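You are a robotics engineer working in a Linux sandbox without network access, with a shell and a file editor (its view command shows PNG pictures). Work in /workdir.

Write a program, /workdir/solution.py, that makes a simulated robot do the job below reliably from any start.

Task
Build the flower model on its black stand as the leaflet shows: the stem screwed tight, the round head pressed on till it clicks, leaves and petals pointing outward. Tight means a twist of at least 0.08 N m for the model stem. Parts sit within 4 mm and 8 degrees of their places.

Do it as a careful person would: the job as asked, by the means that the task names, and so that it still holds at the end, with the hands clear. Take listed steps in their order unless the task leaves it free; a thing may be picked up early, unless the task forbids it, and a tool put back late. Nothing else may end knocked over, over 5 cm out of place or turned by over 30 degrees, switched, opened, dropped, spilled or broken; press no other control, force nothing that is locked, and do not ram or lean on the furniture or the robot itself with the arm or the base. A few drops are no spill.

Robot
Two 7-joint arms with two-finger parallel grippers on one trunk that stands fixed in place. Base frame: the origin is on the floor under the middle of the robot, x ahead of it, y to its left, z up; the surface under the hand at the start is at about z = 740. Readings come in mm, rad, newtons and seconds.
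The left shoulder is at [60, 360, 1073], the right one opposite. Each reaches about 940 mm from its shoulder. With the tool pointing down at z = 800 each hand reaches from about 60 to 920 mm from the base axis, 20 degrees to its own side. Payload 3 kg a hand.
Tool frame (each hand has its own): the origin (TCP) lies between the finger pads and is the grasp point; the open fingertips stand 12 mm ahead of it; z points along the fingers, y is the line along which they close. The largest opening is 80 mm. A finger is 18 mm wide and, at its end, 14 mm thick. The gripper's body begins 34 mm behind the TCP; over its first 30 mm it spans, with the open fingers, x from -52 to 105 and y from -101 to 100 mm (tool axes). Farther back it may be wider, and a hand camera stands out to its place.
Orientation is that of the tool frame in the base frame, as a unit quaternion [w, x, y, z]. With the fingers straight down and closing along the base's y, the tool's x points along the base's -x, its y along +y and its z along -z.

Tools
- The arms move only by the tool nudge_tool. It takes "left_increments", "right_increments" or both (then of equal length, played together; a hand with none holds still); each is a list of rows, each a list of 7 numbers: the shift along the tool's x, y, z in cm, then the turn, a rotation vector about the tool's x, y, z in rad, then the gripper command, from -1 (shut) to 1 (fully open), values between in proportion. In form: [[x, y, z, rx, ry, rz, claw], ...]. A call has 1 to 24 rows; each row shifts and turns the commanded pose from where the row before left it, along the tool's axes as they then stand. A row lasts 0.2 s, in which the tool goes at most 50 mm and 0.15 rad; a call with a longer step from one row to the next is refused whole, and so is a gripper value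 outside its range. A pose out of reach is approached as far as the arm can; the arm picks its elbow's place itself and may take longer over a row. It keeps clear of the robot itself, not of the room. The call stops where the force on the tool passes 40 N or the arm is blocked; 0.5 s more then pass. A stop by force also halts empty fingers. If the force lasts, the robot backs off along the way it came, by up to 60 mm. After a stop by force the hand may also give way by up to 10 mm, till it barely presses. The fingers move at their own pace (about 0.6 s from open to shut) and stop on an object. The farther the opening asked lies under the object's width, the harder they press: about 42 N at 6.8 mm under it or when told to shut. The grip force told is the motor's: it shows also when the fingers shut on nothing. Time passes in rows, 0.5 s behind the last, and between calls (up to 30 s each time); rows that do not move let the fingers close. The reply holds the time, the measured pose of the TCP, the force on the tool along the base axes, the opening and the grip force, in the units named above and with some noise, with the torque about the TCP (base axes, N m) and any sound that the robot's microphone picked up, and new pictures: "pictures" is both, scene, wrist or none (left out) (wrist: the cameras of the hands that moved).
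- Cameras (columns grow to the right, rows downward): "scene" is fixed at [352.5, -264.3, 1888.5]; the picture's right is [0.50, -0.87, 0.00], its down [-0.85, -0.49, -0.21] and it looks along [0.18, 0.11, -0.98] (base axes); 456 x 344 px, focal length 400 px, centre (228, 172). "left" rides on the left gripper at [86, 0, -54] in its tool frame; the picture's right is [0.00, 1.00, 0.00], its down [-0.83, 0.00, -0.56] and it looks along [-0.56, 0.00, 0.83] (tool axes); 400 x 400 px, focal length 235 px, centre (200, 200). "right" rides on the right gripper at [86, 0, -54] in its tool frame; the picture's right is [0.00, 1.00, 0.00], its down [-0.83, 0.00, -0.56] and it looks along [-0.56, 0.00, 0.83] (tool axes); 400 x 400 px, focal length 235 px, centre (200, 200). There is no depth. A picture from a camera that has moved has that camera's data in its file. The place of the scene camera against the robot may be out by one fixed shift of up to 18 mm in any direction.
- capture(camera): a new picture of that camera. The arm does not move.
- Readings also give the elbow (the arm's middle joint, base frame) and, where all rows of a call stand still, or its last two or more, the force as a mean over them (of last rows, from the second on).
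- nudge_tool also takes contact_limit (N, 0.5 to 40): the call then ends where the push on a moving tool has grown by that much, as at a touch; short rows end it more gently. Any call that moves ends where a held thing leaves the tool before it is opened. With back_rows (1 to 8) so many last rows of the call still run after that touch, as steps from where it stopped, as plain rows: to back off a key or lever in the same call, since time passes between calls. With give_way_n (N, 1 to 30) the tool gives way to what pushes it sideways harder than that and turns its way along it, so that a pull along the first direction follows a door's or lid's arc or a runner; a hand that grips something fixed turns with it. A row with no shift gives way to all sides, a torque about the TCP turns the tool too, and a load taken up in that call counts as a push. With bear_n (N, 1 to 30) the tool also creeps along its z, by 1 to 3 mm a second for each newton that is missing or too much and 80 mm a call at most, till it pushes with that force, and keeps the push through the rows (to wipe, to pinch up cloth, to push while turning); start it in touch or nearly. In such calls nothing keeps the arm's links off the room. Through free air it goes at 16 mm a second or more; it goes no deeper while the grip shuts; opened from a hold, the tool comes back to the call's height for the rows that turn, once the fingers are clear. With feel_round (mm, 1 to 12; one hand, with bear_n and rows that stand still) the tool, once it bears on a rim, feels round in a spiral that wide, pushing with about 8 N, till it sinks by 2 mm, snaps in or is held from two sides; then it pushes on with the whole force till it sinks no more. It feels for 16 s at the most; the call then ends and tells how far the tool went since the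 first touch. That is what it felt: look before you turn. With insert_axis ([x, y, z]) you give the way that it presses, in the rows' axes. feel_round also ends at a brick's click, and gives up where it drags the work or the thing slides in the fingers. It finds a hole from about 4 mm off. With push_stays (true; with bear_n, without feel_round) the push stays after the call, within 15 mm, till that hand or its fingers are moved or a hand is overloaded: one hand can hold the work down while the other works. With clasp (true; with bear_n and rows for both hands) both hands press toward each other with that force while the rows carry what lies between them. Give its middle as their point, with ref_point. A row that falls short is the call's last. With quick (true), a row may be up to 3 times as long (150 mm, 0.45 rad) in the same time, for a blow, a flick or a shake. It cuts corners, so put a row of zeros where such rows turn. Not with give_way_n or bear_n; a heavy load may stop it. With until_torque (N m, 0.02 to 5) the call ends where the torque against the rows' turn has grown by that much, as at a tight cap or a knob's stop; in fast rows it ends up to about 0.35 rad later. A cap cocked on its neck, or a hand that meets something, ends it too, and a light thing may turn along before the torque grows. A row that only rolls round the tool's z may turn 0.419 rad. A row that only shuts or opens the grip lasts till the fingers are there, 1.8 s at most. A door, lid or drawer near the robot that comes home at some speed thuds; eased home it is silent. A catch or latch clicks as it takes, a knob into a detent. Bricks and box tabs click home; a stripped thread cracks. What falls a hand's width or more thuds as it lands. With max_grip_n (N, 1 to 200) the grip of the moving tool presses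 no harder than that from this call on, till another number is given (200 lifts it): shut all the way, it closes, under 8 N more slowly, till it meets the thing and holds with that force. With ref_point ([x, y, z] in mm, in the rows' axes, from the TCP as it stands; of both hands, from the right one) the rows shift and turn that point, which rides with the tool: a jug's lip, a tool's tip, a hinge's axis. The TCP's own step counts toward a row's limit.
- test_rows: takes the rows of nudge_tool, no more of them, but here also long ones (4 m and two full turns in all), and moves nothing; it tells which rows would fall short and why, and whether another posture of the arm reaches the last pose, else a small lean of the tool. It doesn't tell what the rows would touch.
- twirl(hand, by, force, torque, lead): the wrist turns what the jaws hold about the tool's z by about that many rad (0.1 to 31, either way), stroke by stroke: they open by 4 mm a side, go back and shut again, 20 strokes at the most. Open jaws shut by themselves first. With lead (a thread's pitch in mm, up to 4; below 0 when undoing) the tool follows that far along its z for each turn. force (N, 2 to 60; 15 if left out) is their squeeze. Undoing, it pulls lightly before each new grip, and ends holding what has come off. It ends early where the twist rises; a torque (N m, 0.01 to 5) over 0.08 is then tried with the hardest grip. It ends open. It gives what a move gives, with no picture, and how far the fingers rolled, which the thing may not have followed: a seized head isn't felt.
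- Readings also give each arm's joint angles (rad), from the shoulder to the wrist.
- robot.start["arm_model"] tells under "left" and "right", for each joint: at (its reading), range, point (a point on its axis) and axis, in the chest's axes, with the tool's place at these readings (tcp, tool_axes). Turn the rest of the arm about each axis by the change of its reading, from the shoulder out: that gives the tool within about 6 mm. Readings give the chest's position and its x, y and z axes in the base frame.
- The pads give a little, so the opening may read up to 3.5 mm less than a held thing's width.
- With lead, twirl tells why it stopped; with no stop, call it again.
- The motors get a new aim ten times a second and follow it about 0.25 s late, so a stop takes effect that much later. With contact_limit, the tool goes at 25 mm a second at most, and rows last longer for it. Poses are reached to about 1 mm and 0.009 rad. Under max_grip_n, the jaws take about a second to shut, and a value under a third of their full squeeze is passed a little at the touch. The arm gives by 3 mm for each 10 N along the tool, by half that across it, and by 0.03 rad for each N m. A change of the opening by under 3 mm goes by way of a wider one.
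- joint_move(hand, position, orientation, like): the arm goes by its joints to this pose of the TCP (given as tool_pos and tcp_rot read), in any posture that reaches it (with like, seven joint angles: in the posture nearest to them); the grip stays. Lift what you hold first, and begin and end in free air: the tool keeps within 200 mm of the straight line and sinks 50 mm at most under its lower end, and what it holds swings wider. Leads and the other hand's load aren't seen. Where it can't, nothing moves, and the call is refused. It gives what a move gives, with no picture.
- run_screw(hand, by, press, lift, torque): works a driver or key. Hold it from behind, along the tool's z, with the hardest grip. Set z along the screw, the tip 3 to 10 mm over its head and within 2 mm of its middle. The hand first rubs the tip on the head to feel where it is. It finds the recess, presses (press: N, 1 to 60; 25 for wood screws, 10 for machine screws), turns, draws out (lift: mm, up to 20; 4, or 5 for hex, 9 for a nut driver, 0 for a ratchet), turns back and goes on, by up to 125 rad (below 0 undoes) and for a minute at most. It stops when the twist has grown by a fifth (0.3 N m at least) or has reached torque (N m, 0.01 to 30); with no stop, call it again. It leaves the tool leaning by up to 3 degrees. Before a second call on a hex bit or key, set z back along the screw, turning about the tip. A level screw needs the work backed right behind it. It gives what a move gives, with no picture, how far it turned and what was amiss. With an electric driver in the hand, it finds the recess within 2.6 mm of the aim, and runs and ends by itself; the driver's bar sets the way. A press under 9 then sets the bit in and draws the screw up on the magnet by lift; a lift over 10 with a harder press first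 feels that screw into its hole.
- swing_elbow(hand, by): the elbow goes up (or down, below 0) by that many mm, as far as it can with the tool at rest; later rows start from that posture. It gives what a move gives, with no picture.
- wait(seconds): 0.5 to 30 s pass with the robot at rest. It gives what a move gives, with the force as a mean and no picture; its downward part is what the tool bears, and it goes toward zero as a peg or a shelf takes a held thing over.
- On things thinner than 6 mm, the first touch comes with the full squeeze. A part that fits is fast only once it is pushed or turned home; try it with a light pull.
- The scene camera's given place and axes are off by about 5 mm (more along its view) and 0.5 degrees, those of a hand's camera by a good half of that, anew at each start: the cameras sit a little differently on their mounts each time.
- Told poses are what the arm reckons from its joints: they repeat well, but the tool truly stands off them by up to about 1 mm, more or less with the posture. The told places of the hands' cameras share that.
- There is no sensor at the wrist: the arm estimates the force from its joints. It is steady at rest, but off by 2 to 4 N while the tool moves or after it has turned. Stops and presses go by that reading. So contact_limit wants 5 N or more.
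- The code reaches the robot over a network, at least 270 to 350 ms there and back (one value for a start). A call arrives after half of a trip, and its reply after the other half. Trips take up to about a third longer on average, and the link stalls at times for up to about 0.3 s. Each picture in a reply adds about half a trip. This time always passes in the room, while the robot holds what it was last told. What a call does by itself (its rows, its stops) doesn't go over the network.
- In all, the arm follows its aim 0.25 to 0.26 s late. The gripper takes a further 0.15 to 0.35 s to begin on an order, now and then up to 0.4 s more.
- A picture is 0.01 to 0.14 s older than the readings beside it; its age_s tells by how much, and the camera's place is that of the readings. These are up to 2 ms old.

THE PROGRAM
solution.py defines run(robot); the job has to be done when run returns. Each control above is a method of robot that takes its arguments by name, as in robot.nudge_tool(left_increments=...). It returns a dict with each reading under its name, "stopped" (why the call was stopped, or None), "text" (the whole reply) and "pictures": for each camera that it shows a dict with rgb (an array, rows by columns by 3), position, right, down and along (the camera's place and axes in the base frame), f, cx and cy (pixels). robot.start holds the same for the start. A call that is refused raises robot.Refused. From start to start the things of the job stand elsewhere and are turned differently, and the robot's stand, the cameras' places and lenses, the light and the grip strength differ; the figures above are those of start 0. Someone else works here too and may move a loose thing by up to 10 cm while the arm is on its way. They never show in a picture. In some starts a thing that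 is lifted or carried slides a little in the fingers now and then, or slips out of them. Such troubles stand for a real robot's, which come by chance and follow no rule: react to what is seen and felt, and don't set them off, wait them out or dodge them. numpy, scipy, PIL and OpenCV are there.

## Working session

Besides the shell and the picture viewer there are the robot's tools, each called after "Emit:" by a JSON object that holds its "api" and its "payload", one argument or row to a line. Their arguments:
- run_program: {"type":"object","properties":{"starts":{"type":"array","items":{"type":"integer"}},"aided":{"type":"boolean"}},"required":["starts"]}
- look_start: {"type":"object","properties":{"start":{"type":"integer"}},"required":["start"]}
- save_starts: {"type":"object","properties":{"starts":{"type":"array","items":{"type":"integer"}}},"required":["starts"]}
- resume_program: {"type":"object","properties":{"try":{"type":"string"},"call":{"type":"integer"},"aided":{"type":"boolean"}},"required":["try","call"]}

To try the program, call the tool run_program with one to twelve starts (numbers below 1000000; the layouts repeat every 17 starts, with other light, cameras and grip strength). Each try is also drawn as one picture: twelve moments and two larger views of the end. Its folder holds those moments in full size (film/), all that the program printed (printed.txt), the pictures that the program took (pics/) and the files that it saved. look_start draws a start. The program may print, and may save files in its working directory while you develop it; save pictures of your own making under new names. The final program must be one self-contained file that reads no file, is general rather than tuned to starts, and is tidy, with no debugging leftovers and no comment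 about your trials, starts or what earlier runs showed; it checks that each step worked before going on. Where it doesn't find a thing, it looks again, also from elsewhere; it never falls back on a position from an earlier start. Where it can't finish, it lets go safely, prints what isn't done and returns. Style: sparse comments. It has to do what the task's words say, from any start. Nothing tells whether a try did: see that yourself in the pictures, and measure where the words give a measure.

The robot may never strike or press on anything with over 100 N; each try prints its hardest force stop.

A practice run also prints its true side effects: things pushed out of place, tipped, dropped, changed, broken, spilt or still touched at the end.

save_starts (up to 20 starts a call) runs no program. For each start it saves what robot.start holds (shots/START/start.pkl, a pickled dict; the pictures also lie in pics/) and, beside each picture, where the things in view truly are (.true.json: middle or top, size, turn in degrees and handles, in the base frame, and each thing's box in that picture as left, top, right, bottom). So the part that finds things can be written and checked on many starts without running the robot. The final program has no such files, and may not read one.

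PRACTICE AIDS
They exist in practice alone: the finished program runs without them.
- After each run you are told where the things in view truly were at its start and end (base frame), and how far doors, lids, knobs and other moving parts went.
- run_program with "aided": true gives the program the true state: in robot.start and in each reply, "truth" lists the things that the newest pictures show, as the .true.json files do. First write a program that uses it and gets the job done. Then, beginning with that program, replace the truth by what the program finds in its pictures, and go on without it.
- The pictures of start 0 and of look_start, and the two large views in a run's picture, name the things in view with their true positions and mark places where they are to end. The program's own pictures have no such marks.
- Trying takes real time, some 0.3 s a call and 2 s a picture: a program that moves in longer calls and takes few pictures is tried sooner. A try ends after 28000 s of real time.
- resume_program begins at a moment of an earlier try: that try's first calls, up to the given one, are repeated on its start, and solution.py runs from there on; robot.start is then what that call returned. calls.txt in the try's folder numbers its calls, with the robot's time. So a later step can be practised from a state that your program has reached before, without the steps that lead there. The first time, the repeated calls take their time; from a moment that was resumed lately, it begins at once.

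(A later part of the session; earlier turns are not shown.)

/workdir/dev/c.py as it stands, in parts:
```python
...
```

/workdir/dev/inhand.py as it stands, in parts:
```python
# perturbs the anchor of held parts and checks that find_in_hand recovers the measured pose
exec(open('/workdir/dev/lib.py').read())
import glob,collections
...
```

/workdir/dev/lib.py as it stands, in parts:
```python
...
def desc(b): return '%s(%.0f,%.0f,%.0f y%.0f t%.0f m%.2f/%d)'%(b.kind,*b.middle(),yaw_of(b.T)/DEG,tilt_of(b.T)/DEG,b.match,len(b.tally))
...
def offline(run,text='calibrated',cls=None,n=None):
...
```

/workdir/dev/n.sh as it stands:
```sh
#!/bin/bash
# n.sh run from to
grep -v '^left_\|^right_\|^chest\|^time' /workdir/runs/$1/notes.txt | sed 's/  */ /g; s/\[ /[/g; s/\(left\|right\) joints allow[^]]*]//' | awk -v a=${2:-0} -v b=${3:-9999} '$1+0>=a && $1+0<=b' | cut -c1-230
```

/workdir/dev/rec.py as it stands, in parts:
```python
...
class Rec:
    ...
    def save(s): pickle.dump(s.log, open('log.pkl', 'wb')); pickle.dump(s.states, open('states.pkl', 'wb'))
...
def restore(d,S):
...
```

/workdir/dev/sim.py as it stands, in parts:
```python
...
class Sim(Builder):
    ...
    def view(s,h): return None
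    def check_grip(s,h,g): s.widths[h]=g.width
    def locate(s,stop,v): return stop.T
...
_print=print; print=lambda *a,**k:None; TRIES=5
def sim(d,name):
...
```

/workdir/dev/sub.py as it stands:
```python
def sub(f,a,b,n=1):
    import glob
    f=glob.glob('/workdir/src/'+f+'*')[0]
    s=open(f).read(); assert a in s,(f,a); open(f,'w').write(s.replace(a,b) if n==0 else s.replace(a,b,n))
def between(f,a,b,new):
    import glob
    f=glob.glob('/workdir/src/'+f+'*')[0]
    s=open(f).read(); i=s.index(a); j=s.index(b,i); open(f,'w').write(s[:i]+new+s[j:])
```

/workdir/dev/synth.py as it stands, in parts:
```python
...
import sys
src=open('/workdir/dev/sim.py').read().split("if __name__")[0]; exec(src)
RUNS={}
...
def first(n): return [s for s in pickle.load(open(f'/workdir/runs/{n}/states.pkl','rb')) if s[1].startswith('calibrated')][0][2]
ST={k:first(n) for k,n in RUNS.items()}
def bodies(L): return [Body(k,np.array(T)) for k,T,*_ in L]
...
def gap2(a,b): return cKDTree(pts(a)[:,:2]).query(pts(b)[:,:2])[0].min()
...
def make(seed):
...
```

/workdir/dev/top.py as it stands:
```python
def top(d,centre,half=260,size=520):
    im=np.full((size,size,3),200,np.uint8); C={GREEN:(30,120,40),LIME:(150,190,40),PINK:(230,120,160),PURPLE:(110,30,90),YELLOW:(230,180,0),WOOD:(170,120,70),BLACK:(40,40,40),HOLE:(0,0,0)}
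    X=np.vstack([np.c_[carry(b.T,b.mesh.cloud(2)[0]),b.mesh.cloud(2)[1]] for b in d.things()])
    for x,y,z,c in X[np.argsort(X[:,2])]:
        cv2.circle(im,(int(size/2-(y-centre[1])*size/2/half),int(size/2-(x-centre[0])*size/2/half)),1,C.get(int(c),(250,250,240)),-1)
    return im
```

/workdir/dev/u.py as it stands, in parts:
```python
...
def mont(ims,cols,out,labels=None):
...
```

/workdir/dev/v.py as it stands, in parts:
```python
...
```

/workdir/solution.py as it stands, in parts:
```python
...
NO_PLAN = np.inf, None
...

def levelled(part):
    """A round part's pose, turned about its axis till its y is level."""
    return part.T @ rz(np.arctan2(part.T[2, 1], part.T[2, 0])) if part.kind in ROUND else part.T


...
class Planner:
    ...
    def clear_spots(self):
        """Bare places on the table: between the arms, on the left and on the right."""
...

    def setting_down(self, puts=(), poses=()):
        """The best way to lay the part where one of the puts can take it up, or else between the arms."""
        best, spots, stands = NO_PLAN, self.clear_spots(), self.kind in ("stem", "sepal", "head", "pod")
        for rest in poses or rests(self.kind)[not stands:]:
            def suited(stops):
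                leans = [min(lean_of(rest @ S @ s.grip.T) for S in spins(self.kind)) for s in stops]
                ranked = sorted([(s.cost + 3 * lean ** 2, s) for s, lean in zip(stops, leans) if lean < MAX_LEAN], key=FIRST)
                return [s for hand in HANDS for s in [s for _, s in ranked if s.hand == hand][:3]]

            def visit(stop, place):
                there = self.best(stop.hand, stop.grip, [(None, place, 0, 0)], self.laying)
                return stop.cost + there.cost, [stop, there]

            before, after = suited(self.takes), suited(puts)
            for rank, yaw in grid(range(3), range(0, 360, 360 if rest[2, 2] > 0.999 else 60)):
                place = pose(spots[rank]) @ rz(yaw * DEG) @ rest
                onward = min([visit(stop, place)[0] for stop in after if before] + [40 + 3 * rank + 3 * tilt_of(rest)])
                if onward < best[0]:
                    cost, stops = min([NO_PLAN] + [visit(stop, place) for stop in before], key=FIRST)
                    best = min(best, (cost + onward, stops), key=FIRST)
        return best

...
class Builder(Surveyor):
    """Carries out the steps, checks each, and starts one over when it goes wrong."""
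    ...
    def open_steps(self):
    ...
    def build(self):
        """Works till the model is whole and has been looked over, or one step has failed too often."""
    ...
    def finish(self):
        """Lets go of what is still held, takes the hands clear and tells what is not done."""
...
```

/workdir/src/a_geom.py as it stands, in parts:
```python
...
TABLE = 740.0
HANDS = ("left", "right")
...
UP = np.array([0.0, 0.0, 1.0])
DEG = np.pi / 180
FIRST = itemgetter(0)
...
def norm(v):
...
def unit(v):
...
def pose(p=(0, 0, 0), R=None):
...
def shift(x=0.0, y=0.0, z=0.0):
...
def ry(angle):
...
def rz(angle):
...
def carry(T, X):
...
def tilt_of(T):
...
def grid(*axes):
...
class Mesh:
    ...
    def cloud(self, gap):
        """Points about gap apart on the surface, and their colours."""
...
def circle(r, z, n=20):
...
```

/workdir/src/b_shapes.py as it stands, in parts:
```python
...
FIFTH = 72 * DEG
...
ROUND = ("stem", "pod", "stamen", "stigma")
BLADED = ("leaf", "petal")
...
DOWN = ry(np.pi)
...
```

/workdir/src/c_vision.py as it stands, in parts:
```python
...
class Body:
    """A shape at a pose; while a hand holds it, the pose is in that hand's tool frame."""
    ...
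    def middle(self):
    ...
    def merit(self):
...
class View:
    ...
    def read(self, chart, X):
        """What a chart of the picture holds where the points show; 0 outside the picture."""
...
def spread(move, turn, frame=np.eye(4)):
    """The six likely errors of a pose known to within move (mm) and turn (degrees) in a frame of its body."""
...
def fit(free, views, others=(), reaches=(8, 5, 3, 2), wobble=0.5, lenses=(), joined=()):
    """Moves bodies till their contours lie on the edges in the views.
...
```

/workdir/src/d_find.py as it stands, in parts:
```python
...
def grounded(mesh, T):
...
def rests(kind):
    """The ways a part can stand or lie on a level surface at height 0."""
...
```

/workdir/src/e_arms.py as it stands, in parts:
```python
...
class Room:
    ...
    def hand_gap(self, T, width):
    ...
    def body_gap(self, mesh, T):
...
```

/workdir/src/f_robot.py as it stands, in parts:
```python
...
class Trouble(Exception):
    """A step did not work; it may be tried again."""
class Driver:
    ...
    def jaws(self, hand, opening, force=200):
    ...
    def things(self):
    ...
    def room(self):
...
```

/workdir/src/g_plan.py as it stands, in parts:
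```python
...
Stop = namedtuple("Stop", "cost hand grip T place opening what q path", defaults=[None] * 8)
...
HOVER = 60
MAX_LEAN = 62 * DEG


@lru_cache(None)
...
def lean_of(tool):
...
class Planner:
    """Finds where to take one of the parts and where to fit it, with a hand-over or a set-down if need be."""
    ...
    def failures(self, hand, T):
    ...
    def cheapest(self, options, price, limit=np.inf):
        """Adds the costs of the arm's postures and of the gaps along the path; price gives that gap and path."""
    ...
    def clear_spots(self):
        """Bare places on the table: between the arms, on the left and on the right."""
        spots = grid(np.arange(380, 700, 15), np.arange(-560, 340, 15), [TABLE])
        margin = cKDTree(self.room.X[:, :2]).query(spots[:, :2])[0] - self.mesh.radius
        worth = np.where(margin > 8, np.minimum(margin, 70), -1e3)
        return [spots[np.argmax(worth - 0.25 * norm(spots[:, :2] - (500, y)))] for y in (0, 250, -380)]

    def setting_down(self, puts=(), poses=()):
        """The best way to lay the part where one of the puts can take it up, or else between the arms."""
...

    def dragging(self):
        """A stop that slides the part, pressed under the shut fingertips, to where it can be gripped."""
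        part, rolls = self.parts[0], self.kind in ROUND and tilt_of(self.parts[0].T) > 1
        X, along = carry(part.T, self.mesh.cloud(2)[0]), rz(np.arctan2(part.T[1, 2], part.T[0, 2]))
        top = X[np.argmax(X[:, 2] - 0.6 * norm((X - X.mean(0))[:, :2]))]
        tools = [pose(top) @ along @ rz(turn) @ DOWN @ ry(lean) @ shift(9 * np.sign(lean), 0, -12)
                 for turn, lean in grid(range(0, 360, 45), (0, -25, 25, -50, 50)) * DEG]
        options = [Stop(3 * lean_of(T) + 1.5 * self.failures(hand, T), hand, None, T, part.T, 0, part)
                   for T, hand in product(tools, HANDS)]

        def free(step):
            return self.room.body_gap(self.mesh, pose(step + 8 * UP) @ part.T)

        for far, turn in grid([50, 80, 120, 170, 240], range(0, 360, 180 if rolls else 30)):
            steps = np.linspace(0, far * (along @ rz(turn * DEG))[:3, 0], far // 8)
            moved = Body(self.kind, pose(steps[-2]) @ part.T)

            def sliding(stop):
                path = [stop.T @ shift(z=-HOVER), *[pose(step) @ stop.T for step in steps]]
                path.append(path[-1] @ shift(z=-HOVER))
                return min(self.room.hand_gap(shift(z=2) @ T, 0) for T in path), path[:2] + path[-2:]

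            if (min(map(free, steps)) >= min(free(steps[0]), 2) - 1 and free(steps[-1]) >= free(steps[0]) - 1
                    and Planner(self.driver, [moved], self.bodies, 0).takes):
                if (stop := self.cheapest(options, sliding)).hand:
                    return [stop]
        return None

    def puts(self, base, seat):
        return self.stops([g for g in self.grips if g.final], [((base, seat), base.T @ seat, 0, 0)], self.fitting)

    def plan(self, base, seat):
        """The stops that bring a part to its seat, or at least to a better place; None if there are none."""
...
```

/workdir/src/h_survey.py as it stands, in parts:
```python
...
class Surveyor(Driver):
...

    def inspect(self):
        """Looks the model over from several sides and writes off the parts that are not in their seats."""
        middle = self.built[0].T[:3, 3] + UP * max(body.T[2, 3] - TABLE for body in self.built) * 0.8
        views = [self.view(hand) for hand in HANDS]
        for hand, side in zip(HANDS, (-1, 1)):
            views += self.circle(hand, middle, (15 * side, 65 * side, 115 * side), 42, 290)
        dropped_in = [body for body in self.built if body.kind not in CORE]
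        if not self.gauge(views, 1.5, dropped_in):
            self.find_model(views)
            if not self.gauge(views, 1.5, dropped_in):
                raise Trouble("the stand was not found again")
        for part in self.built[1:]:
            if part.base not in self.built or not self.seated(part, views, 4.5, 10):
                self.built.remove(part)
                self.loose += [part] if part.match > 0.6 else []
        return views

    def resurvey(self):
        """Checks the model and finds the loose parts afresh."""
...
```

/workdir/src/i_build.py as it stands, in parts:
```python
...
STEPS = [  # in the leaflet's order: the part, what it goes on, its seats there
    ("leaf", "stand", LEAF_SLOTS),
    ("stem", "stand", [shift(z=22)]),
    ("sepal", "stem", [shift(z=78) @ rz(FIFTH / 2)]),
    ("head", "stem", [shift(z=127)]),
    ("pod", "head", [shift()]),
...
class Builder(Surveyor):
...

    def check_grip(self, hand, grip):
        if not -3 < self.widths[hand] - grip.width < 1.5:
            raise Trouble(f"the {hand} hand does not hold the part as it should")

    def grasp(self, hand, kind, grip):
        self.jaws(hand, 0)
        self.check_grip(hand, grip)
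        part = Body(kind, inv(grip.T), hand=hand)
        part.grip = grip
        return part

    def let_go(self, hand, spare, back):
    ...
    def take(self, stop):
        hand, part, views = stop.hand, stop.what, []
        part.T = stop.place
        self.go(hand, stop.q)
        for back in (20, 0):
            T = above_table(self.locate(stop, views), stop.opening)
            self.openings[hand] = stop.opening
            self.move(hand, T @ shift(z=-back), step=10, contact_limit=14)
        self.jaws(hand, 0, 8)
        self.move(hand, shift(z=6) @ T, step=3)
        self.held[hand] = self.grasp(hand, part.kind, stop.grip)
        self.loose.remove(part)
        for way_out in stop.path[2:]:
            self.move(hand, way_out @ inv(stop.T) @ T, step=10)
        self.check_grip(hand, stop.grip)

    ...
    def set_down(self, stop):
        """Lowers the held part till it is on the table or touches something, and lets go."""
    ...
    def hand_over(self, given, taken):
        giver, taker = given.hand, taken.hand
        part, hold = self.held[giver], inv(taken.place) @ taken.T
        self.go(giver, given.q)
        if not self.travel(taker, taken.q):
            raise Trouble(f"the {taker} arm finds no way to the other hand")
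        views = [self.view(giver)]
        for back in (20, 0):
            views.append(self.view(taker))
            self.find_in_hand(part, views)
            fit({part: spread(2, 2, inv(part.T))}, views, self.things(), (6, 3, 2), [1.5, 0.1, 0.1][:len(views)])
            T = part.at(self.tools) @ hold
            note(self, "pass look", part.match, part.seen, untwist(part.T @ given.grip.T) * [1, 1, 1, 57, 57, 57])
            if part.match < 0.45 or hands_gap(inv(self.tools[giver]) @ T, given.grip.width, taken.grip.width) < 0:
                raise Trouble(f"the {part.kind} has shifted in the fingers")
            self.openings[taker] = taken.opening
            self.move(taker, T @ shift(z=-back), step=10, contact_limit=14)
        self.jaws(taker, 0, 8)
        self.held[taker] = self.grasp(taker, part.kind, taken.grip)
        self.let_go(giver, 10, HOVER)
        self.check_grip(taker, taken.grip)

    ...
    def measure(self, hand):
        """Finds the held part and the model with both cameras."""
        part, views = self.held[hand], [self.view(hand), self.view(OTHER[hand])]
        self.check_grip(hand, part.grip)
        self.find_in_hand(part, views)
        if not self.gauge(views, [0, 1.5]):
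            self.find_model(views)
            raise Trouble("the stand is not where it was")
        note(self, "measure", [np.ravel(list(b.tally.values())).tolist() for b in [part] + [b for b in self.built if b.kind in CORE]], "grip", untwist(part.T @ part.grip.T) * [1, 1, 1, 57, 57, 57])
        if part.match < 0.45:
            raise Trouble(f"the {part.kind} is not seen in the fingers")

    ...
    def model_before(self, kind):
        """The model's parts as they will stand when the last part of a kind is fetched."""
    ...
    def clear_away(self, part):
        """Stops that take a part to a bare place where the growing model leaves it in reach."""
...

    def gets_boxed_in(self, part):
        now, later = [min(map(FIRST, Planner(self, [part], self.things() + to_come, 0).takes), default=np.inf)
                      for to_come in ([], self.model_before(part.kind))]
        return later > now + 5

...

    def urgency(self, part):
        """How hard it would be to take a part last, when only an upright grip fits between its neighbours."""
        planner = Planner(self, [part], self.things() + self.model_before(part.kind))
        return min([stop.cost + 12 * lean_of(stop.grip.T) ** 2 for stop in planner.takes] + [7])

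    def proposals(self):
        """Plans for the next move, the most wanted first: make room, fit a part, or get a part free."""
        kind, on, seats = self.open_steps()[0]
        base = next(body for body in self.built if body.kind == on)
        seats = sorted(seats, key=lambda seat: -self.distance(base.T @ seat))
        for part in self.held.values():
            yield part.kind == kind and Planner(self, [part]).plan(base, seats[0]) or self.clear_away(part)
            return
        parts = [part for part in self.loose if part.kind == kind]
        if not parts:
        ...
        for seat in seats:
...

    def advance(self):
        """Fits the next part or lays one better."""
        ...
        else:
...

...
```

View /workdir/tmp/a.png

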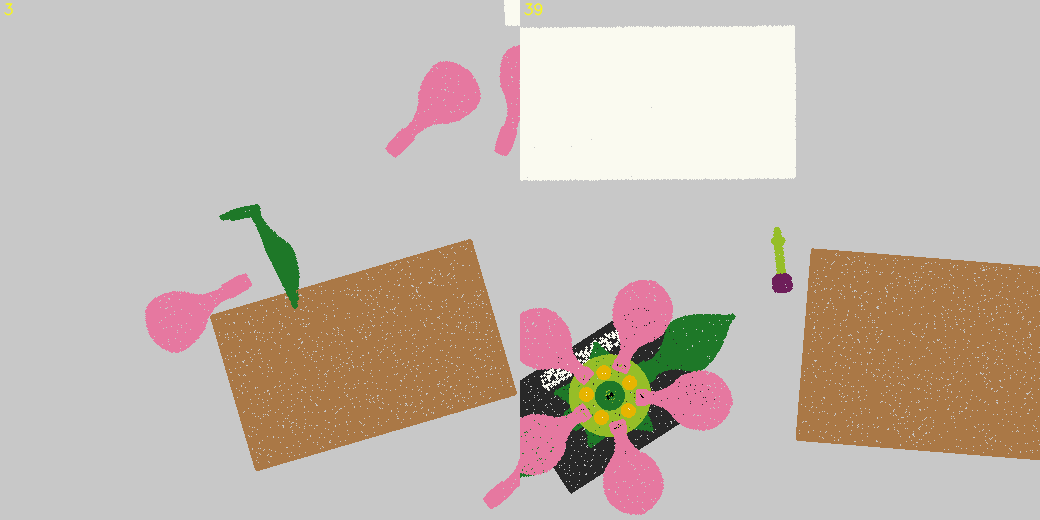

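```bash
cd /workdir && export OMP_NUM_THREADS=1 OPENBLAS_NUM_THREADS=1; cat > tmp/e.py <<'E'
exec(open('dev/sub.py').read())
between('g','    def dragging(self):','    def puts(self','''    def slides(self, directions):
        """Clear ways to slide the part: first to where it can be gripped, then to where it at least lies better."""
        part = self.parts[0]

        def free(step):
            return self.room.body_gap(self.mesh, pose(step + 8 * UP) @ part.T)

        def astray(step):
            spot = (part.middle() + step)[:2]
            return norm(spot - np.clip(spot, *HANDY))

        def gain(steps):
            return free(steps[-1]) - free(steps[0]) - 0.3 * (astray(steps[-1]) - astray(steps[0])) - len(steps) / 4

        ways = [np.linspace(0, far * direction, far // 8) for far in (50, 80, 120, 170, 240) for direction in directions]
        ways = [steps for steps in ways if astray(steps[-1]) < max(astray(steps[0]) + 25, 50)
                and min(map(free, steps)) >= min(free(steps[0]), 2) - 1
                and free(steps[-1]) >= min(free(steps[0]), 8) - 1]
        for steps in ways:
            moved = [Body(self.kind, pose(step) @ part.T) for step in steps[-2:]]
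            if all(Planner(self.driver, [body], self.bodies, 0).takes for body in moved):
                yield steps
        yield from sorted([steps for steps in ways if gain(steps) > 3], key=gain, reverse=True)

    def dragging(self):
        """A stop that slides the part, pressed under the shut fingertips."""
        part, rolls = self.parts[0], self.kind in ROUND and tilt_of(self.parts[0].T) > 1
        X, along = carry(part.T, self.mesh.cloud(2)[0]), rz(np.arctan2(part.T[1, 2], part.T[0, 2]))
        top = X[np.argmax(X[:, 2] - 0.6 * norm((X - X.mean(0))[:, :2]))]
        tools = [pose(top) @ along @ rz(turn) @ DOWN @ ry(lean) @ shift(9 * np.sign(lean), 0, -12)
                 for turn, lean in grid(range(0, 360, 45), (0, -25, 25, -50, 50)) * DEG]
        options = [Stop(3 * lean_of(T) + 1.5 * self.failures(hand, T), hand, None, T, part.T, 0, part)
                   for T, hand in product(tools, HANDS)]
        for steps in self.slides(carry(along, circle(1, 0, 2 if rolls else 12))):
            def sliding(stop):
                path = [stop.T @ shift(z=-HOVER), *[pose(step) @ stop.T for step in steps]]
                path.append(path[-1] @ shift(z=-HOVER))
                return min(self.room.hand_gap(shift(z=2) @ T, 0) for T in path), path[:2] + path[-2:]

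            if (stop := self.cheapest(options, sliding)).hand:
                return [stop]
        return None

''')
sub('g','MAX_LEAN = 62 * DEG\n','MAX_LEAN = 62 * DEG\nHANDY = np.array([(380, -560), (700, 340)])\n')
sub('g','spots = grid(np.arange(380, 700, 15), np.arange(-560, 340, 15), [TABLE])','spots = grid(*[np.arange(low, high, 15) for low, high in HANDY.T], [TABLE])')
between('i','    def gets_boxed_in','    def urgency','''    def taking_cost(self, part, bodies):
        return min(map(FIRST, Planner(self, [part], bodies, 0).takes), default=np.inf)

    def making_room(self, part, fitting):
        """Stops that move a loose part if it lies on the model or could not be taken once the model has grown."""
        far = norm((part.middle() - self.built[0].T[:3, 3])[:2])
        if far > 330:
            return None
        now, later = [self.taking_cost(part, self.things() + more) for more in ([], self.model_before(part.kind))]
        if now == np.inf:
            return self.taking_cost(part, self.fixtures + self.built) == np.inf and Planner(self, [part]).dragging()
        if far < 60 or part.middle()[2] > TABLE + 85 or later > now + 5:
            return fitting(part) or self.clear_away(part)
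        return None

''')
between('i','        for part in self.held.values():\n            yield','    def advance','''
        def fitting(part):
            return part.kind == kind and Planner(self, [part]).plan(base, seats[0])

        for part in self.held.values():
            yield fitting(part) or self.clear_away(part)
            return
        parts = [part for part in self.loose if part.kind == kind]
        if not parts:
            raise Trouble(f"no {kind} was found")
        for part in self.loose if len(self.tried) < 6 else []:
            yield self.making_room(part, fitting)
        patience = [7 - self.urgency(part) for part in parts if len(parts) > 1 and on == "head"]
        planner = Planner(self, parts, patience=patience)
        for seat in seats:
            yield planner.plan(base, seat)
        for other in self.loose:
            if [other] != parts and min(norm(other.middle() - body.middle()) for body in parts + [base]) < 200:
                freed = Planner(self, *[[b for b in bodies if b is not other] for bodies in (parts, self.things())], 0)
                yield freed.takes and freed.puts(base, seats[0]) and self.clear_away(other)
        for part in parts:
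            yield self.clear_away(part) or Planner(self, [part]).dragging()

''')
E
python tmp/e.py; grep -n "def circle" -A4 src/a_geom.py; cat > tmp/y.py <<'E'
exec(open('/workdir/dev/synth.py').read().split("if __name__=='__main__':\n    for seed")[0]); exec(open('dev/top.py').read())
TRIES=8
if sys.argv[1]=='h':
    d=offline('015_start125',cls=Sim,n=312); STEPS[4:]=[]; sim(d,'125'); _print([desc(b) for b in d.loose if b.kind=='head'])
else:
    for s in sys.argv[1:]: sim(make(int(s)),s)
E
(python tmp/y.py h; python tmp/y.py 3) & python tmp/y.py 39; wait
```

```text
157:def circle(r, z, n=20):
158-    a = np.arange(n) * 2 * np.pi / n
159-    r = r * (1 + (np.pi / n) ** 2 / 3)
160-    return np.stack([r * np.cos(a), r * np.sin(a), z + 0 * a], 1)
161-
3 FAIL 46s routes 0s swings 7 leaf DRAG | !the hands find no way to fit the leaf [leaf l0.0/0 ] | !the hands find no way to fit the leaf [leaf l0.0/0 ] | !the hands find no way to fit the leaf [leaf l0.0/0 ] | !the hands find no way to fit the leaf [leaf l0.0/0 ] | !the hands find no way to fit the leaf [leaf l0.0/0 ] | !the hands find no way to fit the leaf [leaf l0.0/0 ] | !the hands find no way to fit the leaf [leaf l0.0/0 
39 FAIL 211s routes 8s swings 93 !the hands find no way to fit the stigma [stamen r0.0/0,r0.1/0 ] | !the hands find no way to fit the stigma [stamen r0.0/0,r0.1/0 ] | !the hands find no way to fit the stigma [stamen r0.0/0,r0.1/0 ] | !the hands find no way to fit the stigma [stamen r0.0/0,r0.1/0 ] | !the hands find no way to fit the stigma [stamen r0.0/0,r0.1/0 ] | !the hands find no way to fit the stigma [stamen r0.0/0,r0.1/0 ] Traceback (most recent call last):
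  File "/workdir/tmp/y.py", line 4, in <module>
    d=offline('015_start125',cls=Sim,n=312); STEPS[4:]=[]; sim(d,'125'); _print([desc(b) for b in d.loose if b.kind=='head'])
                                                           ~~~^^^^^^^^^
  File "<string>", line 36, in sim
  File "src/i_build.py", line 450, in build
    self.advance()
    ~~~~~~~~~~~~^^
  File "src/i_build.py", line 411, in advance
    stops = next(filter(None, self.proposals()), None)
  File "src/i_build.py", line 397, in proposals
    yield self.making_room(part, fitting)
          ~~~~~~~~~~~~~~~~^^^^^^^^^^^^^^^
  File "src/i_build.py", line 369, in making_room
    now, later = [self.taking_cost(part, self.things() + more) for more in ([], self.model_before(part.kind))]
                                         ~~~~~~~~~~~~~~^~~~~~
TypeError: can only concatenate list (not "NoneType") to list
```

```bash
cd /workdir && export OMP_NUM_THREADS=1 OPENBLAS_NUM_THREADS=1; python - <<'E'
exec(open('dev/sub.py').read())
sub('g','carry(along, circle(1, 0, 2 if rolls else 12))','carry(along, unit(circle(1, 0, 2 if rolls else 12)))')
E
cat > tmp/x.py <<'E'
exec(open('/workdir/dev/synth.py').read().split("if __name__=='__main__':\n    for seed")[0]); exec(open('dev/top.py').read())
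for kind in ('stigma','stem','pod'):
    _print(kind,sorted(round(min(gap2(b,f) for f in bodies(s['fixtures']))) for s in ST.values() for b in bodies(s['loose']) if b.kind==kind))
d=make(39); p=[b for b in d.loose if b.kind=='stigma'][0]
P=Planner(d,[p]); _print(len(P.takes),d.taking_cost(p,d.fixtures+d.built),d.taking_cost(p,d.things()+d.model_before('stigma')),[(t.hand,round(float(t.cost),1),round(lean_of(t.grip.T)/DEG)) for t in P.takes],bool(P.dragging()),bool(d.clear_away(p)))
mont([top(d,p.middle())],1,'tmp/a.png',['39'])
for k in BLADED:
    for rest in rests(k)[1:]:
        o=[]
        for yaw in range(0,360,45):
            b=Body(k,pose((600,200,TABLE))@rz(yaw*DEG)@rest); o.append(round(float(d.taking_cost(b,d.fixtures[:1])),1))
        _print(k,rest[2,:3],o)
E
python tmp/x.py
```

```text
stigma [30, 33, 36, 37, 38, 45, 46, 65, 66, 67, 93, 118, 136, 151, 173, 207, 226]
stem [0, 0, 0, 1, 11, 15, 16, 19, 19, 28, 34, 44, 64, 65, 78, 94, 151]
pod [0, 0, 0, 0, 3, 4, 13, 17, 17, 22, 42, 43, 63, 64, 65, 68, 153]
0 inf inf [] False False
leaf [ 0.33  0.   -0.94] [1.1, 1.2, 1.3, 1.6, 1.2, 1.1, 1.2, 1.1]
leaf [-0.38 -0.66  0.65] [4.8, 4.5, 4.6, 4.5, 4.5, 4.4, 4.4, 4.5]
leaf [-0.38  0.66  0.65] [4.6, 4.5, 4.6, 5.0, 5.1, 5.4, 4.7, 4.7]
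leaf [-0.46  0.    0.89] [0.1, 0.1, 0.1, 0.4, 0.2, 0.1, 0.1, 0.1]
leaf [ 0.27 -0.96  0.1 ] [inf, inf, inf, inf, inf, inf, inf, inf]
leaf [0.27 0.96 0.1 ] [inf, inf, inf, inf, inf, inf, inf, inf]
petal [ 0.52  0.   -0.85] [1.3, 1.4, 1.6, 2.2, 1.5, 1.3, 1.4, 1.3]
petal [-0.62  0.    0.79] [0.2, 0.2, 0.2, 0.5, 0.2, 0.2, 0.2, 0.2]
petal [-0.55  0.45  0.7 ] [0.7, 0.7, 0.7, 1.2, 1.3, 1.3, 0.8, 0.7]
petal [-0.55 -0.45  0.7 ] [0.8, 0.8, 0.8, 0.6, 0.7, 0.7, 0.6, 0.7]
petal [-0.04  0.93  0.36] [inf, inf, inf, inf, inf, inf, inf, inf]
petal [-0.04 -0.93  0.36] [inf, inf, inf, inf, inf, inf, inf, inf]
petal [0.26 0.96 0.11] [inf, inf, inf, inf, inf, inf, inf, inf]
petal [ 0.26 -0.96  0.11] [inf, inf, inf, inf, inf, inf, inf, inf]
```

View /workdir/tmp/a.png

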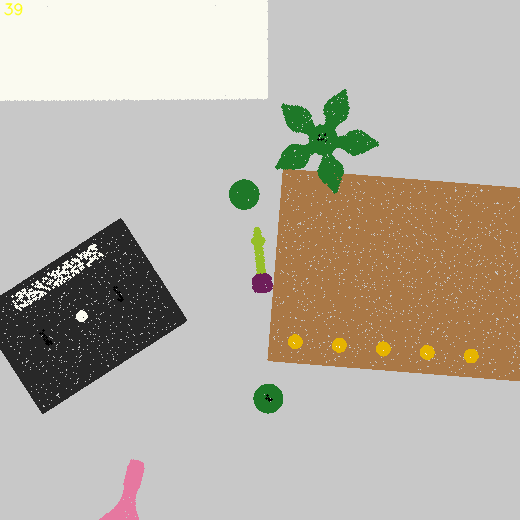

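```bash
cd /workdir && export OMP_NUM_THREADS=1 OPENBLAS_NUM_THREADS=1; cat > tmp/e.py <<'E'
exec(open('dev/sub.py').read())
sub('g','''    def slides(self, directions):
        """Clear ways to slide the part: first to where it can be gripped, then to where it at least lies better."""''','''    def slides(self, directions, anywhere):
        """Clear ways to slide the part: to where it can be gripped, then anywhere else, the freest place first."""''')
sub('g','''            return free(steps[-1]) - free(steps[0]) - 0.3 * (astray(steps[-1]) - astray(steps[0])) - len(steps) / 4''','''            return 0.3 * astray(steps[-1]) + len(steps) / 4 - free(steps[-1])''')
sub('g','def gain(steps)','def drawback(steps)')
sub('g','''        yield from sorted([steps for steps in ways if gain(steps) > 3], key=gain, reverse=True)''','''        if anywhere:
            yield from sorted(ways, key=drawback)''')
sub('g','def dragging(self):','def dragging(self, anywhere=False):')
sub('g','''        for steps in self.slides(carry(along, unit(circle(1, 0, 2 if rolls else 12)))):''','''        turns = (0, 180, 20, -20, 160, 200) if rolls else range(0, 360, 30)
        for steps in self.slides([(along @ rz(turn * DEG))[:3, 0] for turn in turns], anywhere):''')
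sub('i','yield self.clear_away(part) or Planner(self, [part]).dragging()','yield self.clear_away(part) or Planner(self, [part]).dragging(anywhere=True)')
sub('h','''    def inspect(self):''','''    def find_turn(self, sepal, views):
        """Fits the sepal ring, which is free to turn on the stem."""
        start, tries = sepal.T, []
        for turn in np.arange(6) * FIFTH / 6:
            sepal.T = start @ rz(turn)
            fit({sepal: spread(2, [2, 2, 8])}, views, self.things(), (6, 3, 2), 1)
            tries.append((sepal.merit(), sepal.match, sepal.T))
        _, sepal.match, sepal.T = max(tries, key=FIRST)

    def inspect(self):''')
sub('h','''        for part in self.built[1:]:
            if part.base''','''        for part in self.built[1:]:
            if part.kind == "sepal" and part.match < 0.6:
                self.find_turn(part, views)
            if part.kind in ("stem", "sepal") and any(b.kind == "head" and b.match > 0.5 for b in self.built):
                continue
            if part.base''')
E
python tmp/e.py; dev/n.sh 015_start123 | grep "TROUBLE\|seated sepal" | sed -n 1,9p; cat > tmp/x.py <<'E'
exec(open('/workdir/dev/lib.py').read())
S=pickle.load(open('runs/015_start123/states.pkl','rb')); n=[s[0] for s in S if 'DROP petal' in s[1]][0]; m=[s[0] for s in S if s[0]>n and s[1].startswith('seated')][0]
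d=offline('015_start123',cls=Builder,n=n); V=[d.V[i] for i in d.V if n<i<=m]
def note(d,*a): print(*[round(float(x),2) if isinstance(x,float) else x for x in a])
d.view=lambda h:V[HANDS.index(h)]; d.circle=lambda h,*a:[v for v in V[2:] if v.hand==h]
d.inspect(); print([desc(b) for b in d.built if b.kind=='sepal'])
E
python tmp/x.py; sed -i "s/STEPS\[4:\]=\[\]; /d.open_steps=lambda:[s for s in Builder.open_steps(d) if s[0]=='head']; /" tmp/y.py; (python tmp/y.py h) & python tmp/y.py 39; wait
```

```text
167 438s seated sepal 1.72 1.83 0.94 0.90 0.25
180 467s TROUBLE TEST DROP head
201 509s seated sepal 7.13 7.34 0.93 0.82 0.15
256 622s TROUBLE the pod is not where it was
273 656s seated sepal 2.43 2.58 0.82 1.57 0.21
401 973s TROUBLE TEST DROP petal
422 1017s seated sepal 1.29 2.54 0.08 11.92 10.50
442 1058s TROUBLE no sepal was found
479 1162s TROUBLE no sepal was found
seated leaf 4.76 5.04 0.87 1.34 4.78
seated leaf 6.97 7.38 0.92 1.43 4.74
seated head 5.03 5.32 0.92 0.46 0.26
seated pod 5.51 7.0 0.89 0.61 0.36
seated petal 6.33 6.75 0.86 0.64 3.95
seated petal 6.35 6.59 0.83 0.9 3.79
['sepal(693,-16,851 y-95 t1 m0.85/8)']
125 OK 22s routes 1s swings 13 head DRAG | head DRAG | head DRAG | head LAY
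[]
39 OK 169s routes 9s swings 104 stigma DRAG | stigma PASS
```

```bash
cd /workdir && export OMP_NUM_THREADS=1 OPENBLAS_NUM_THREADS=1; cat > tmp/e.py <<'E'
exec(open('dev/sub.py').read())
sub('g','''        best, spots, stands = NO_PLAN, self.clear_spots(), self.kind in ("stem", "sepal", "head", "pod")
        for rest in poses or rests(self.kind)[not stands:]:''','''        best, spots = NO_PLAN, self.clear_spots()
        for rest in poses or steady_rests(self.kind):''')
sub('g','''def levelled(part):''','''def steady_rests(kind):
    """The rests in which a part may be put down."""
    if kind in ("sepal", "head"):
        return rests(kind)[:1]
    return [T for T in rests(kind)[kind not in ("stem", "pod"):] if abs(T[2, 1]) < 0.8]


def levelled(part):''')
E
python tmp/e.py; python tmp/y.py h; cat > dev/resume.py <<'E'
# resume.py RUN CALL action-file : solution.py that goes on from that call
import sys,pickle,glob
run,n=sys.argv[1],int(sys.argv[2]); st=[s for s in pickle.load(open(f'/workdir/runs/{run}/states.pkl','rb')) if s[0]<=n][-1]
assert st[0]==n,st[:2]
src=''.join(open(f).read() for f in sorted(glob.glob('/workdir/src/*.py'))+['/workdir/dev/rec.py'])
open('/workdir/solution.py','w').write(src+'STATE=%r\n'%st[2]+open(sys.argv[3]).read()+'''
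def run(robot):
    robot=Rec(robot); d=Builder(robot); restore(d,STATE); t=time.time()
    try: action(d)
    except Exception: print(traceback.format_exc()[-700:])
    robot.save(); print('real %.0f cpu %.0f'%(time.time()-t,time.process_time()))
''')
E
cat > tmp/act.py <<'E'
def action(d):
    d.open_steps=lambda:[s for s in Builder.open_steps(d) if s[0]=='head']
    d.build(); d.finish()
E
python dev/resume.py 015_start125 312 tmp/act.py
```

```text
125 OK 19s routes 1s swings 10 head DRAG | head DRAG | head DRAG | head PASS
[]
```

Emit:
{"api": "resume_program", "payload": {
  "try": "015_start125",
  "call": 312
}}

```text
start 125: the program ran to its end; ended at 1069 s after 141 calls; force stops 0; side effects: none; picture: runs/016_start125/film.png
truly, at the start (base frame, mm): model stand middle [783.0, -168.0, 757.0], turned 2.0 degrees; model leaf middle [859.0, 163.0, 743.0], turned 89.0 degrees; sepal ring middle [829.0, -322.0, 756.0], turned 170.0 degrees; seed pod middle [723.0, -548.0, 778.0], turned 171.0 degrees; model petal middle [857.0, 316.0, 744.0], turned -83.0 degrees; model petal middle [790.0, 1.0, 744.0], turned -85.0 degrees; model petal middle [606.0, -121.0, 744.0], turned -75.0 degrees; model petal middle [539.0, 325.0, 744.0], turned -117.0 degrees; model stamen middle [632.0, -324.0, 787.0], turned -77.0 degrees; model stamen middle [641.0, -367.0, 787.0], turned -77.0 degrees; model stamen middle [651.0, -410.0, 787.0], turned -77.0 degrees; model stamen middle [660.0, -453.0, 787.0], turned -77.0 degrees; model stamen middle [670.0, -496.0, 787.0], turned -77.0 degrees; model stigma middle [563.0, -208.0, 748.0], turned -92.0 degrees; model stem middle [592.0, -578.0, 750.0], turned 105.0 degrees; flower head middle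 [827.0, -467.0, 785.0], turned 58.0 degrees
truly, at the end (base frame, mm): model stand middle [783.0, -168.0, 757.0], turned 2.0 degrees; model leaf middle [876.0, -165.0, 777.0], turned 2.0 degrees; model leaf middle [691.0, -170.0, 777.0], turned -178.0 degrees; sepal ring middle [787.0, -165.0, 850.0], turned -145.0 degrees; seed pod middle [723.0, -548.0, 778.0], turned 171.0 degrees; model petal middle [857.0, 316.0, 744.0], turned -83.0 degrees; model petal middle [790.0, 1.0, 744.0], turned -85.0 degrees; model petal middle [606.0, -121.0, 744.0], turned -75.0 degrees; model petal middle [539.0, 325.0, 744.0], turned -117.0 degrees; model petal middle [485.0, -24.0, 744.0], turned -133.0 degrees; model stamen middle [632.0, -324.0, 787.0], turned -77.0 degrees; model stamen middle [641.0, -367.0, 787.0], turned -77.0 degrees; model stamen middle [651.0, -410.0, 787.0], turned -77.0 degrees; model stamen middle [660.0, -453.0, 787.0], turned -77.0 degrees; model stamen middle [670.0, -496.0, 787.0], turned -77.0 degrees; model stigma middle [563.0, -208.0, 748.0], turned -92.0 degrees
The flower model is built.
real 320 cpu 33
```

```bash
cd /workdir && dev/n.sh 016_start125 | grep -v "seated leaf\|seated stem\|seated sepal\|slid" | sed "s/('stamen[^)]*), ('stigma[^)]*), //" | cut -c1-170
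```

```text
0 804s PLAN head [('right', 3.4, 50)] 
3 815s look 0.99 1.00 129 137 [1.39 -1.49 0.83 0.55 -0.61 0.03]
5 STOP stopped in row 7 (right hand): the force on the tool changed by as much as was asked; the commanded pose now lies on the row's line, as far along as the tool got
41 883s resurvey [('head', 920.0, -331.0, 765.0, 144, 0.94)]
41 883s PLAN head [('right', 1.6, 25)] 
44 895s look 0.99 1.00 146 161 [0.05 -1.12 -0.93 0.66 0.16 0.86]
46 STOP stopped in row 8 (right hand): the force on the tool changed by as much as was asked; the commanded pose now lies on the row's line, as far along as the tool got
82 963s resurvey [('head', 917.0, -330.0, 765.0, 144, 0.92)]
82 963s PLAN head [('right', 7.5, 38), ('right', 0.5, 70), ('left', 1.0, 70), ('left', 1.7, 40)] 
84 974s look 0.95 1.00 166 229 [-1.31 0.54 -0.25 0.11 0.94 0.14]
86 978s look 0.87 1.00 161 306 [-0.28 -0.07 -0.33 -0.17 0.57 -0.27]
97 996s in hand 0.67 687 [2.02 -0.29 0.27 -10.61 -7.77 -2.09]
97 996s SLID
97 996s pass look 0.80 691 [3.7 -4.2 -0.44 -12.29 -6.93 8.3 ]
99 1001s in hand 0.72 1096 [0.59 -0.4 -0.67 -1.06 -0.07 0.43]
99 1001s pass look 0.83 1098 [3.49 -4.27 -0.41 -12.17 -6.94 8.59]
106 REFUSED joint_move it found no way there; nothing moved
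109 1021s watch 0.77 0.00
112 1024s in hand 0.75 416 [0.21 0.11 -1.22 0.24 0.26 0.23]
112 1024s measure [[238, 283, 66, 103], [56, 56, 184, 185], [5, 5, 38, 42]] grip [-0.06 0.15 -0.86 0.27 0.08 0.29]
112 1024s off [-0.23 -1.98 57.73 0.21 -0.31 0.17] gap 21.32
116 1029s in hand 0.77 385 [0.09 0.1 -0.57 -0.24 1.82 -0.01]
116 1029s measure [[218, 274, 62, 106], [185, 185, 168, 184], [86, 100, 32, 37]] grip [-0.23 0.11 -0.46 -0.24 1.23 -0.03]
116 1029s off [-1.48 0.67 16.45 -0.1 -1.15 0.58] gap 21.52
118 1032s lined [-0.9 -0.28 14.59 -0.1 -0.09 0.09]
119 STOP stopped in row 5 (left hand): the force on the tool changed by as much as was asked; the commanded pose now lies on the row's line, as far along as the tool got
119 1034s down [0.2 0.29 10.88 -0.21 -0.24 0.02]
120 SOUND snap
120 1036s pressed -1.81
122 1036s in hand 0.80 386 [0.53 0.14 -1.07 0.12 1.25 0.13]
122 1036s measure [[263, 279, 59, 104], [351, 351, 177, 186], [133, 140, 30, 34]] grip [0.21 0.16 -0.76 0.13 1.23 0.05]
128 1044s seated head 1.94 1.97 0.78 0.57 0.12
140 1066s seated head 5.88 5.93 0.87 0.69 0.15
```

```bash
cd /workdir && export OMP_NUM_THREADS=1 OPENBLAS_NUM_THREADS=1; cat > tmp/act.py <<'E'
def flip(d,kind,tilt):
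    global MAX_LEAN
    p=[b for b in d.loose if b.kind==kind][0]; P=Planner(d,[p],slack=20); MAX_LEAN=85*DEG
    R=shift(z=45)@grounded(p.mesh,ry(tilt*DEG)@pose(-p.mesh.middle))
    stops=P.setting_down(poses=[R])[1]; MAX_LEAN=62*DEG
    return stops
def action(d):
    d.open_steps=lambda:[s for s in Builder.open_steps(d) if s[0]=='sepal']
    a,b=flip(d,'sepal',122); d.take(a)
    with suppress(Trouble): d.set_down(b)
    d.resurvey()
    d.build(); d.finish()
E
cat > tmp/x.py <<'E'
exec(open('/workdir/dev/lib.py').read()); exec(open('tmp/act.py').read())
d=offline('015_start125',cls=Builder,n=233); s=flip(d,'sepal',122); print([(x.hand,x.cost,lean_of(x.T)/DEG) for x in s])
E
python tmp/x.py; python dev/resume.py 015_start125 233 tmp/act.py
```

```text
[('right', np.float64(3.0917607747038813), np.float64(23.753440635288584)), ('right', np.float64(5.373930065565866), np.float64(83.66012230799626))]
```

Emit:
{"api": "resume_program", "payload": {
  "try": "015_start125",
  "call": 233
}}

```text
start 125: the program ran to its end; ended at 655 s after 9 calls; force stops 0; side effects: flower calyx is still touched; picture: runs/017_start125/film.png
truly, at the start (base frame, mm): model stand middle [783.0, -168.0, 757.0], turned 2.0 degrees; model leaf middle [859.0, 163.0, 743.0], turned 89.0 degrees; sepal ring middle [829.0, -322.0, 756.0], turned 170.0 degrees; seed pod middle [723.0, -548.0, 778.0], turned 171.0 degrees; model petal middle [857.0, 316.0, 744.0], turned -83.0 degrees; model petal middle [790.0, 1.0, 744.0], turned -85.0 degrees; model petal middle [606.0, -121.0, 744.0], turned -75.0 degrees; model petal middle [539.0, 325.0, 744.0], turned -117.0 degrees; model stamen middle [632.0, -324.0, 787.0], turned -77.0 degrees; model stamen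 middle [641.0, -367.0, 787.0], turned -77.0 degrees; model stamen middle [651.0, -410.0, 787.0], turned -77.0 degrees; model stamen middle [660.0, -453.0, 787.0], turned -77.0 degrees; model stamen middle [670.0, -496.0, 787.0], turned -77.0 degrees; model stigma middle [563.0, -208.0, 748.0], turned -92.0 degrees; model stem middle [592.0, -578.0, 750.0], turned 105.0 degrees; flower head middle [827.0, -467.0, 785.0], turned 58.0 degrees
truly, at the end (base frame, mm): model stand middle [783.0, -168.0, 757.0], turned 2.0 degrees; model leaf middle [876.0, -165.0, 777.0], turned 2.0 degrees; model leaf middle [691.0, -170.0, 777.0], turned -178.0 degrees; sepal ring middle [837.0, -317.0, 758.0], turned -175.0 degrees; seed pod middle [723.0, -548.0, 778.0], turned 171.0 degrees; model petal middle [857.0, 316.0, 744.0], turned -83.0 degrees; model petal middle [790.0, 1.0, 744.0], turned -85.0 degrees; model petal middle [606.0, -121.0, 744.0], turned -75.0 degrees; model petal middle [539.0, 325.0, 744.0], turned -117.0 degrees; model stamen middle [632.0, -324.0, 787.0], turned -77.0 degrees; model stamen middle [641.0, -367.0, 787.0], turned -77.0 degrees; model stamen middle [651.0, -410.0, 787.0], turned -77.0 degrees; model stamen middle [660.0, -453.0, 787.0], turned -77.0 degrees; model stamen middle [670.0, -496.0, 787.0], turned -77.0 degrees; model stigma middle [563.0, -208.0, 748.0], turned -92.0 degrees; model stem middle [783.0, -168.0, 818.0], turned 61.0 degrees
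Traceback (most recent call last):
  File "solution.py", line 2144, in run
    try: action(d)
         ~~~~~~^^^
  File "solution.py", line 2137, in action
    a,b=flip(d,'sepal',122); d.take(a)
                             ~~~~~~^^^
  File "solution.py", line 1681, in take
    self.held[hand] = self.grasp(hand, part.kind, stop.grip)
                      ~~~~~~~~~~^^^^^^^^^^^^^^^^^^^^^^^^^^^^
  File "solution.py", line 1648, in grasp
    self.check_grip(hand, grip)
    ~~~~~~~~~~~~~~~^^^^^^^^^^^^
  File "solution.py", line 1644, in check_grip
    raise Trouble(f"the {hand} hand does not hold the part as it should")
<run_path>.Trouble: the right hand does not hold the part as it should

real 13 cpu 2
```

```bash
cd /workdir && export OMP_NUM_THREADS=1 OPENBLAS_NUM_THREADS=1; dev/n.sh 017_start125; python dev/c.py 017_start125 0:9 | cut -c1-170; python dev/v.py 017_start125 0:9; cat dev/takes.py
```

```text
3 644s look 0.93 1.00 231 284 [-0.62 1.09 -0.33 -0.14 -0.8 -0.13]
5 647s look 0.64 1.00 314 428 [0.1 -0.07 -0.36 0.05 0.38 -0.06]
1 joint r [0 0 0] c40 {} [787.1, -329.8, 975.6] F [-0.4, 0.6, 1.5] M 0.05 w 79.6  
2 joint r [0 0 0] c40 {} [806.4, -330.4, 825.7] F [-0.5, 1.1, 2.1] M 0.0 w 79.6  
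4 nudge r [-0.13  1.01 39.67] c36 {'contact_limit': 14} [820.0, -322.8, 790.2] F [-1.2, 1.2, 2.5] M -0.05 w 36.5  
6 nudge r [ 0.07 -0.07 19.64] c36 {'contact_limit': 14} [827.0, -319.1, 773.3] F [-1.0, -1.2, 2.9] M 0.12 w 36.5  
7 nudge r [0. 0. 0.] c0 {'max_grip_n': 8} [826.3, -319.1, 772.6] F [1.7, 0.2, -1.5] M 0.04 w 25.0  
8 nudge r [-2.46  0.06 -5.47] c0 {} [826.2, -319.1, 778.1] F [1.9, -0.3, -2.8] M 0.0 w 25.0  
9 nudge r [0. 0. 0.] c0 {'max_grip_n': 200} [826.3, -319.1, 777.8] F [1.5, 0.1, -3.0] M -0.03 w 23.0  
exec(open('/workdir/dev/lib.py').read())
import glob
for run in sorted(sum([glob.glob('/workdir/runs/%s*'%a) for a in sys.argv[1:]],[])):
    if not os.path.exists(run+'/states.pkl'): continue
    L=pickle.load(open(run+'/log.pkl','rb')); S=pickle.load(open(run+'/states.pkl','rb'))
    for i,(n,k,r) in enumerate(L):
        if k.get('max_grip_n')==8 and not isinstance(r,str):
            h='left' if 'left_increments' in k else 'right'
            st=[s for s in S if s[0]<=i][-1]
            if not st[1].startswith('look'): continue
            T=tools_of(r)[0][h]
            kind,P=min([(b[0],np.array(b[1])) for b in st[2]['loose']],key=lambda b:norm(carry(b[1],SHAPES[b[0]].cloud(3)[0])-T[:3,3]).min())
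            G=inv(P)@T
            skew=np.degrees(np.arccos(abs(G[1,1]))) if kind in BLADED else np.degrees(np.arcsin(abs(G[2,1])))
            if skew>5:
                nx=[s for s in S if s[0]>i and s[1].startswith(('in hand','TROUBLE','SLID'))][:1]
                print(run[-11:],i,kind,'tilt %.0f lean %.0f skew %.0f z %.0f'%(tilt_of(P)/DEG,lean_of(T)/DEG,skew,G[2,3]),G[:3,1],[L[j][2][h+'_gripper_width'] for j in range(i,i+6) if not isinstance(L[j][2],str) and L[j][0]!='capture'],nx and nx[0][1].replace('  ',' '))
```

View /workdir/tmp/a.png

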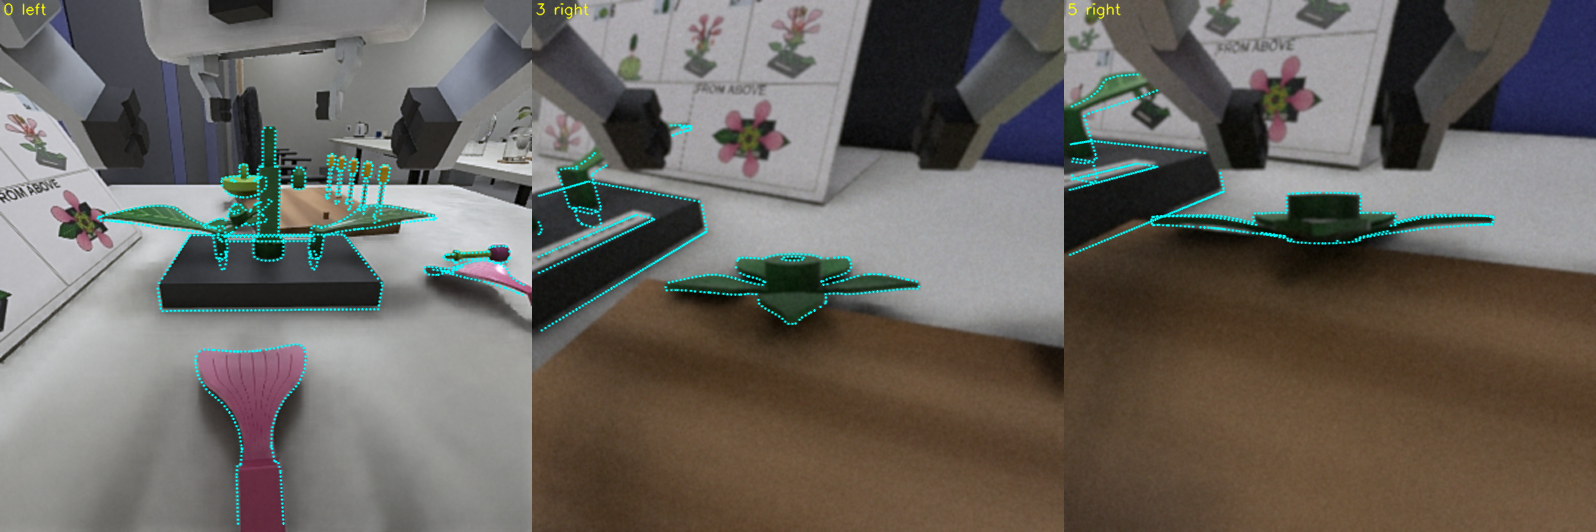

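```bash
cd /workdir && python - <<'E'
exec(open('dev/sub.py').read())
sub('i','''    def check_grip(self, hand, grip):
        if not -3 < self.widths[hand] - grip.width < 1.5:
            raise Trouble(f"the {hand} hand does not hold the part as it should")

    def grasp(self, hand, kind, grip):
        self.jaws(hand, 0)
        self.check_grip(hand, grip)
        part = Body(kind, inv(grip.T), hand=hand)
        part.grip = grip
        return part
''','''    def check_grip(self, part):
        if not -1.5 < part.grip.width - self.widths[part.hand] < (3 if part.kind in BLADED else 3.7):
            raise Trouble(f"the {part.hand} hand does not hold the {part.kind} as it should")

    def grasp(self, hand, kind, grip):
        self.jaws(hand, 0)
        part = Body(kind, inv(grip.T), hand=hand)
        part.grip = grip
        self.check_grip(part)
        self.held[hand] = part
''')
sub('i','self.held[hand] = self.grasp(','self.grasp(',0)
sub('i','self.held[taker] = self.grasp(','self.grasp(')
sub('i','self.check_grip(hand, stop.grip)','self.check_grip(self.held[hand])')
sub('i','self.check_grip(taker, taken.grip)','self.check_grip(self.held[taker])')
sub('i','self.check_grip(hand, part.grip)','self.check_grip(part)')
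s=open('dev/sim.py').read().replace("def check_grip(s,h,g): s.widths[h]=g.width","def check_grip(s,p): s.widths[p.hand]=p.grip.width"); open('dev/sim.py','w').write(s)
E
grep -n "check_grip\|grasp(" src/i_build.py | wc -l; python dev/resume.py 015_start125 233 tmp/act.py
```

```text
9
```

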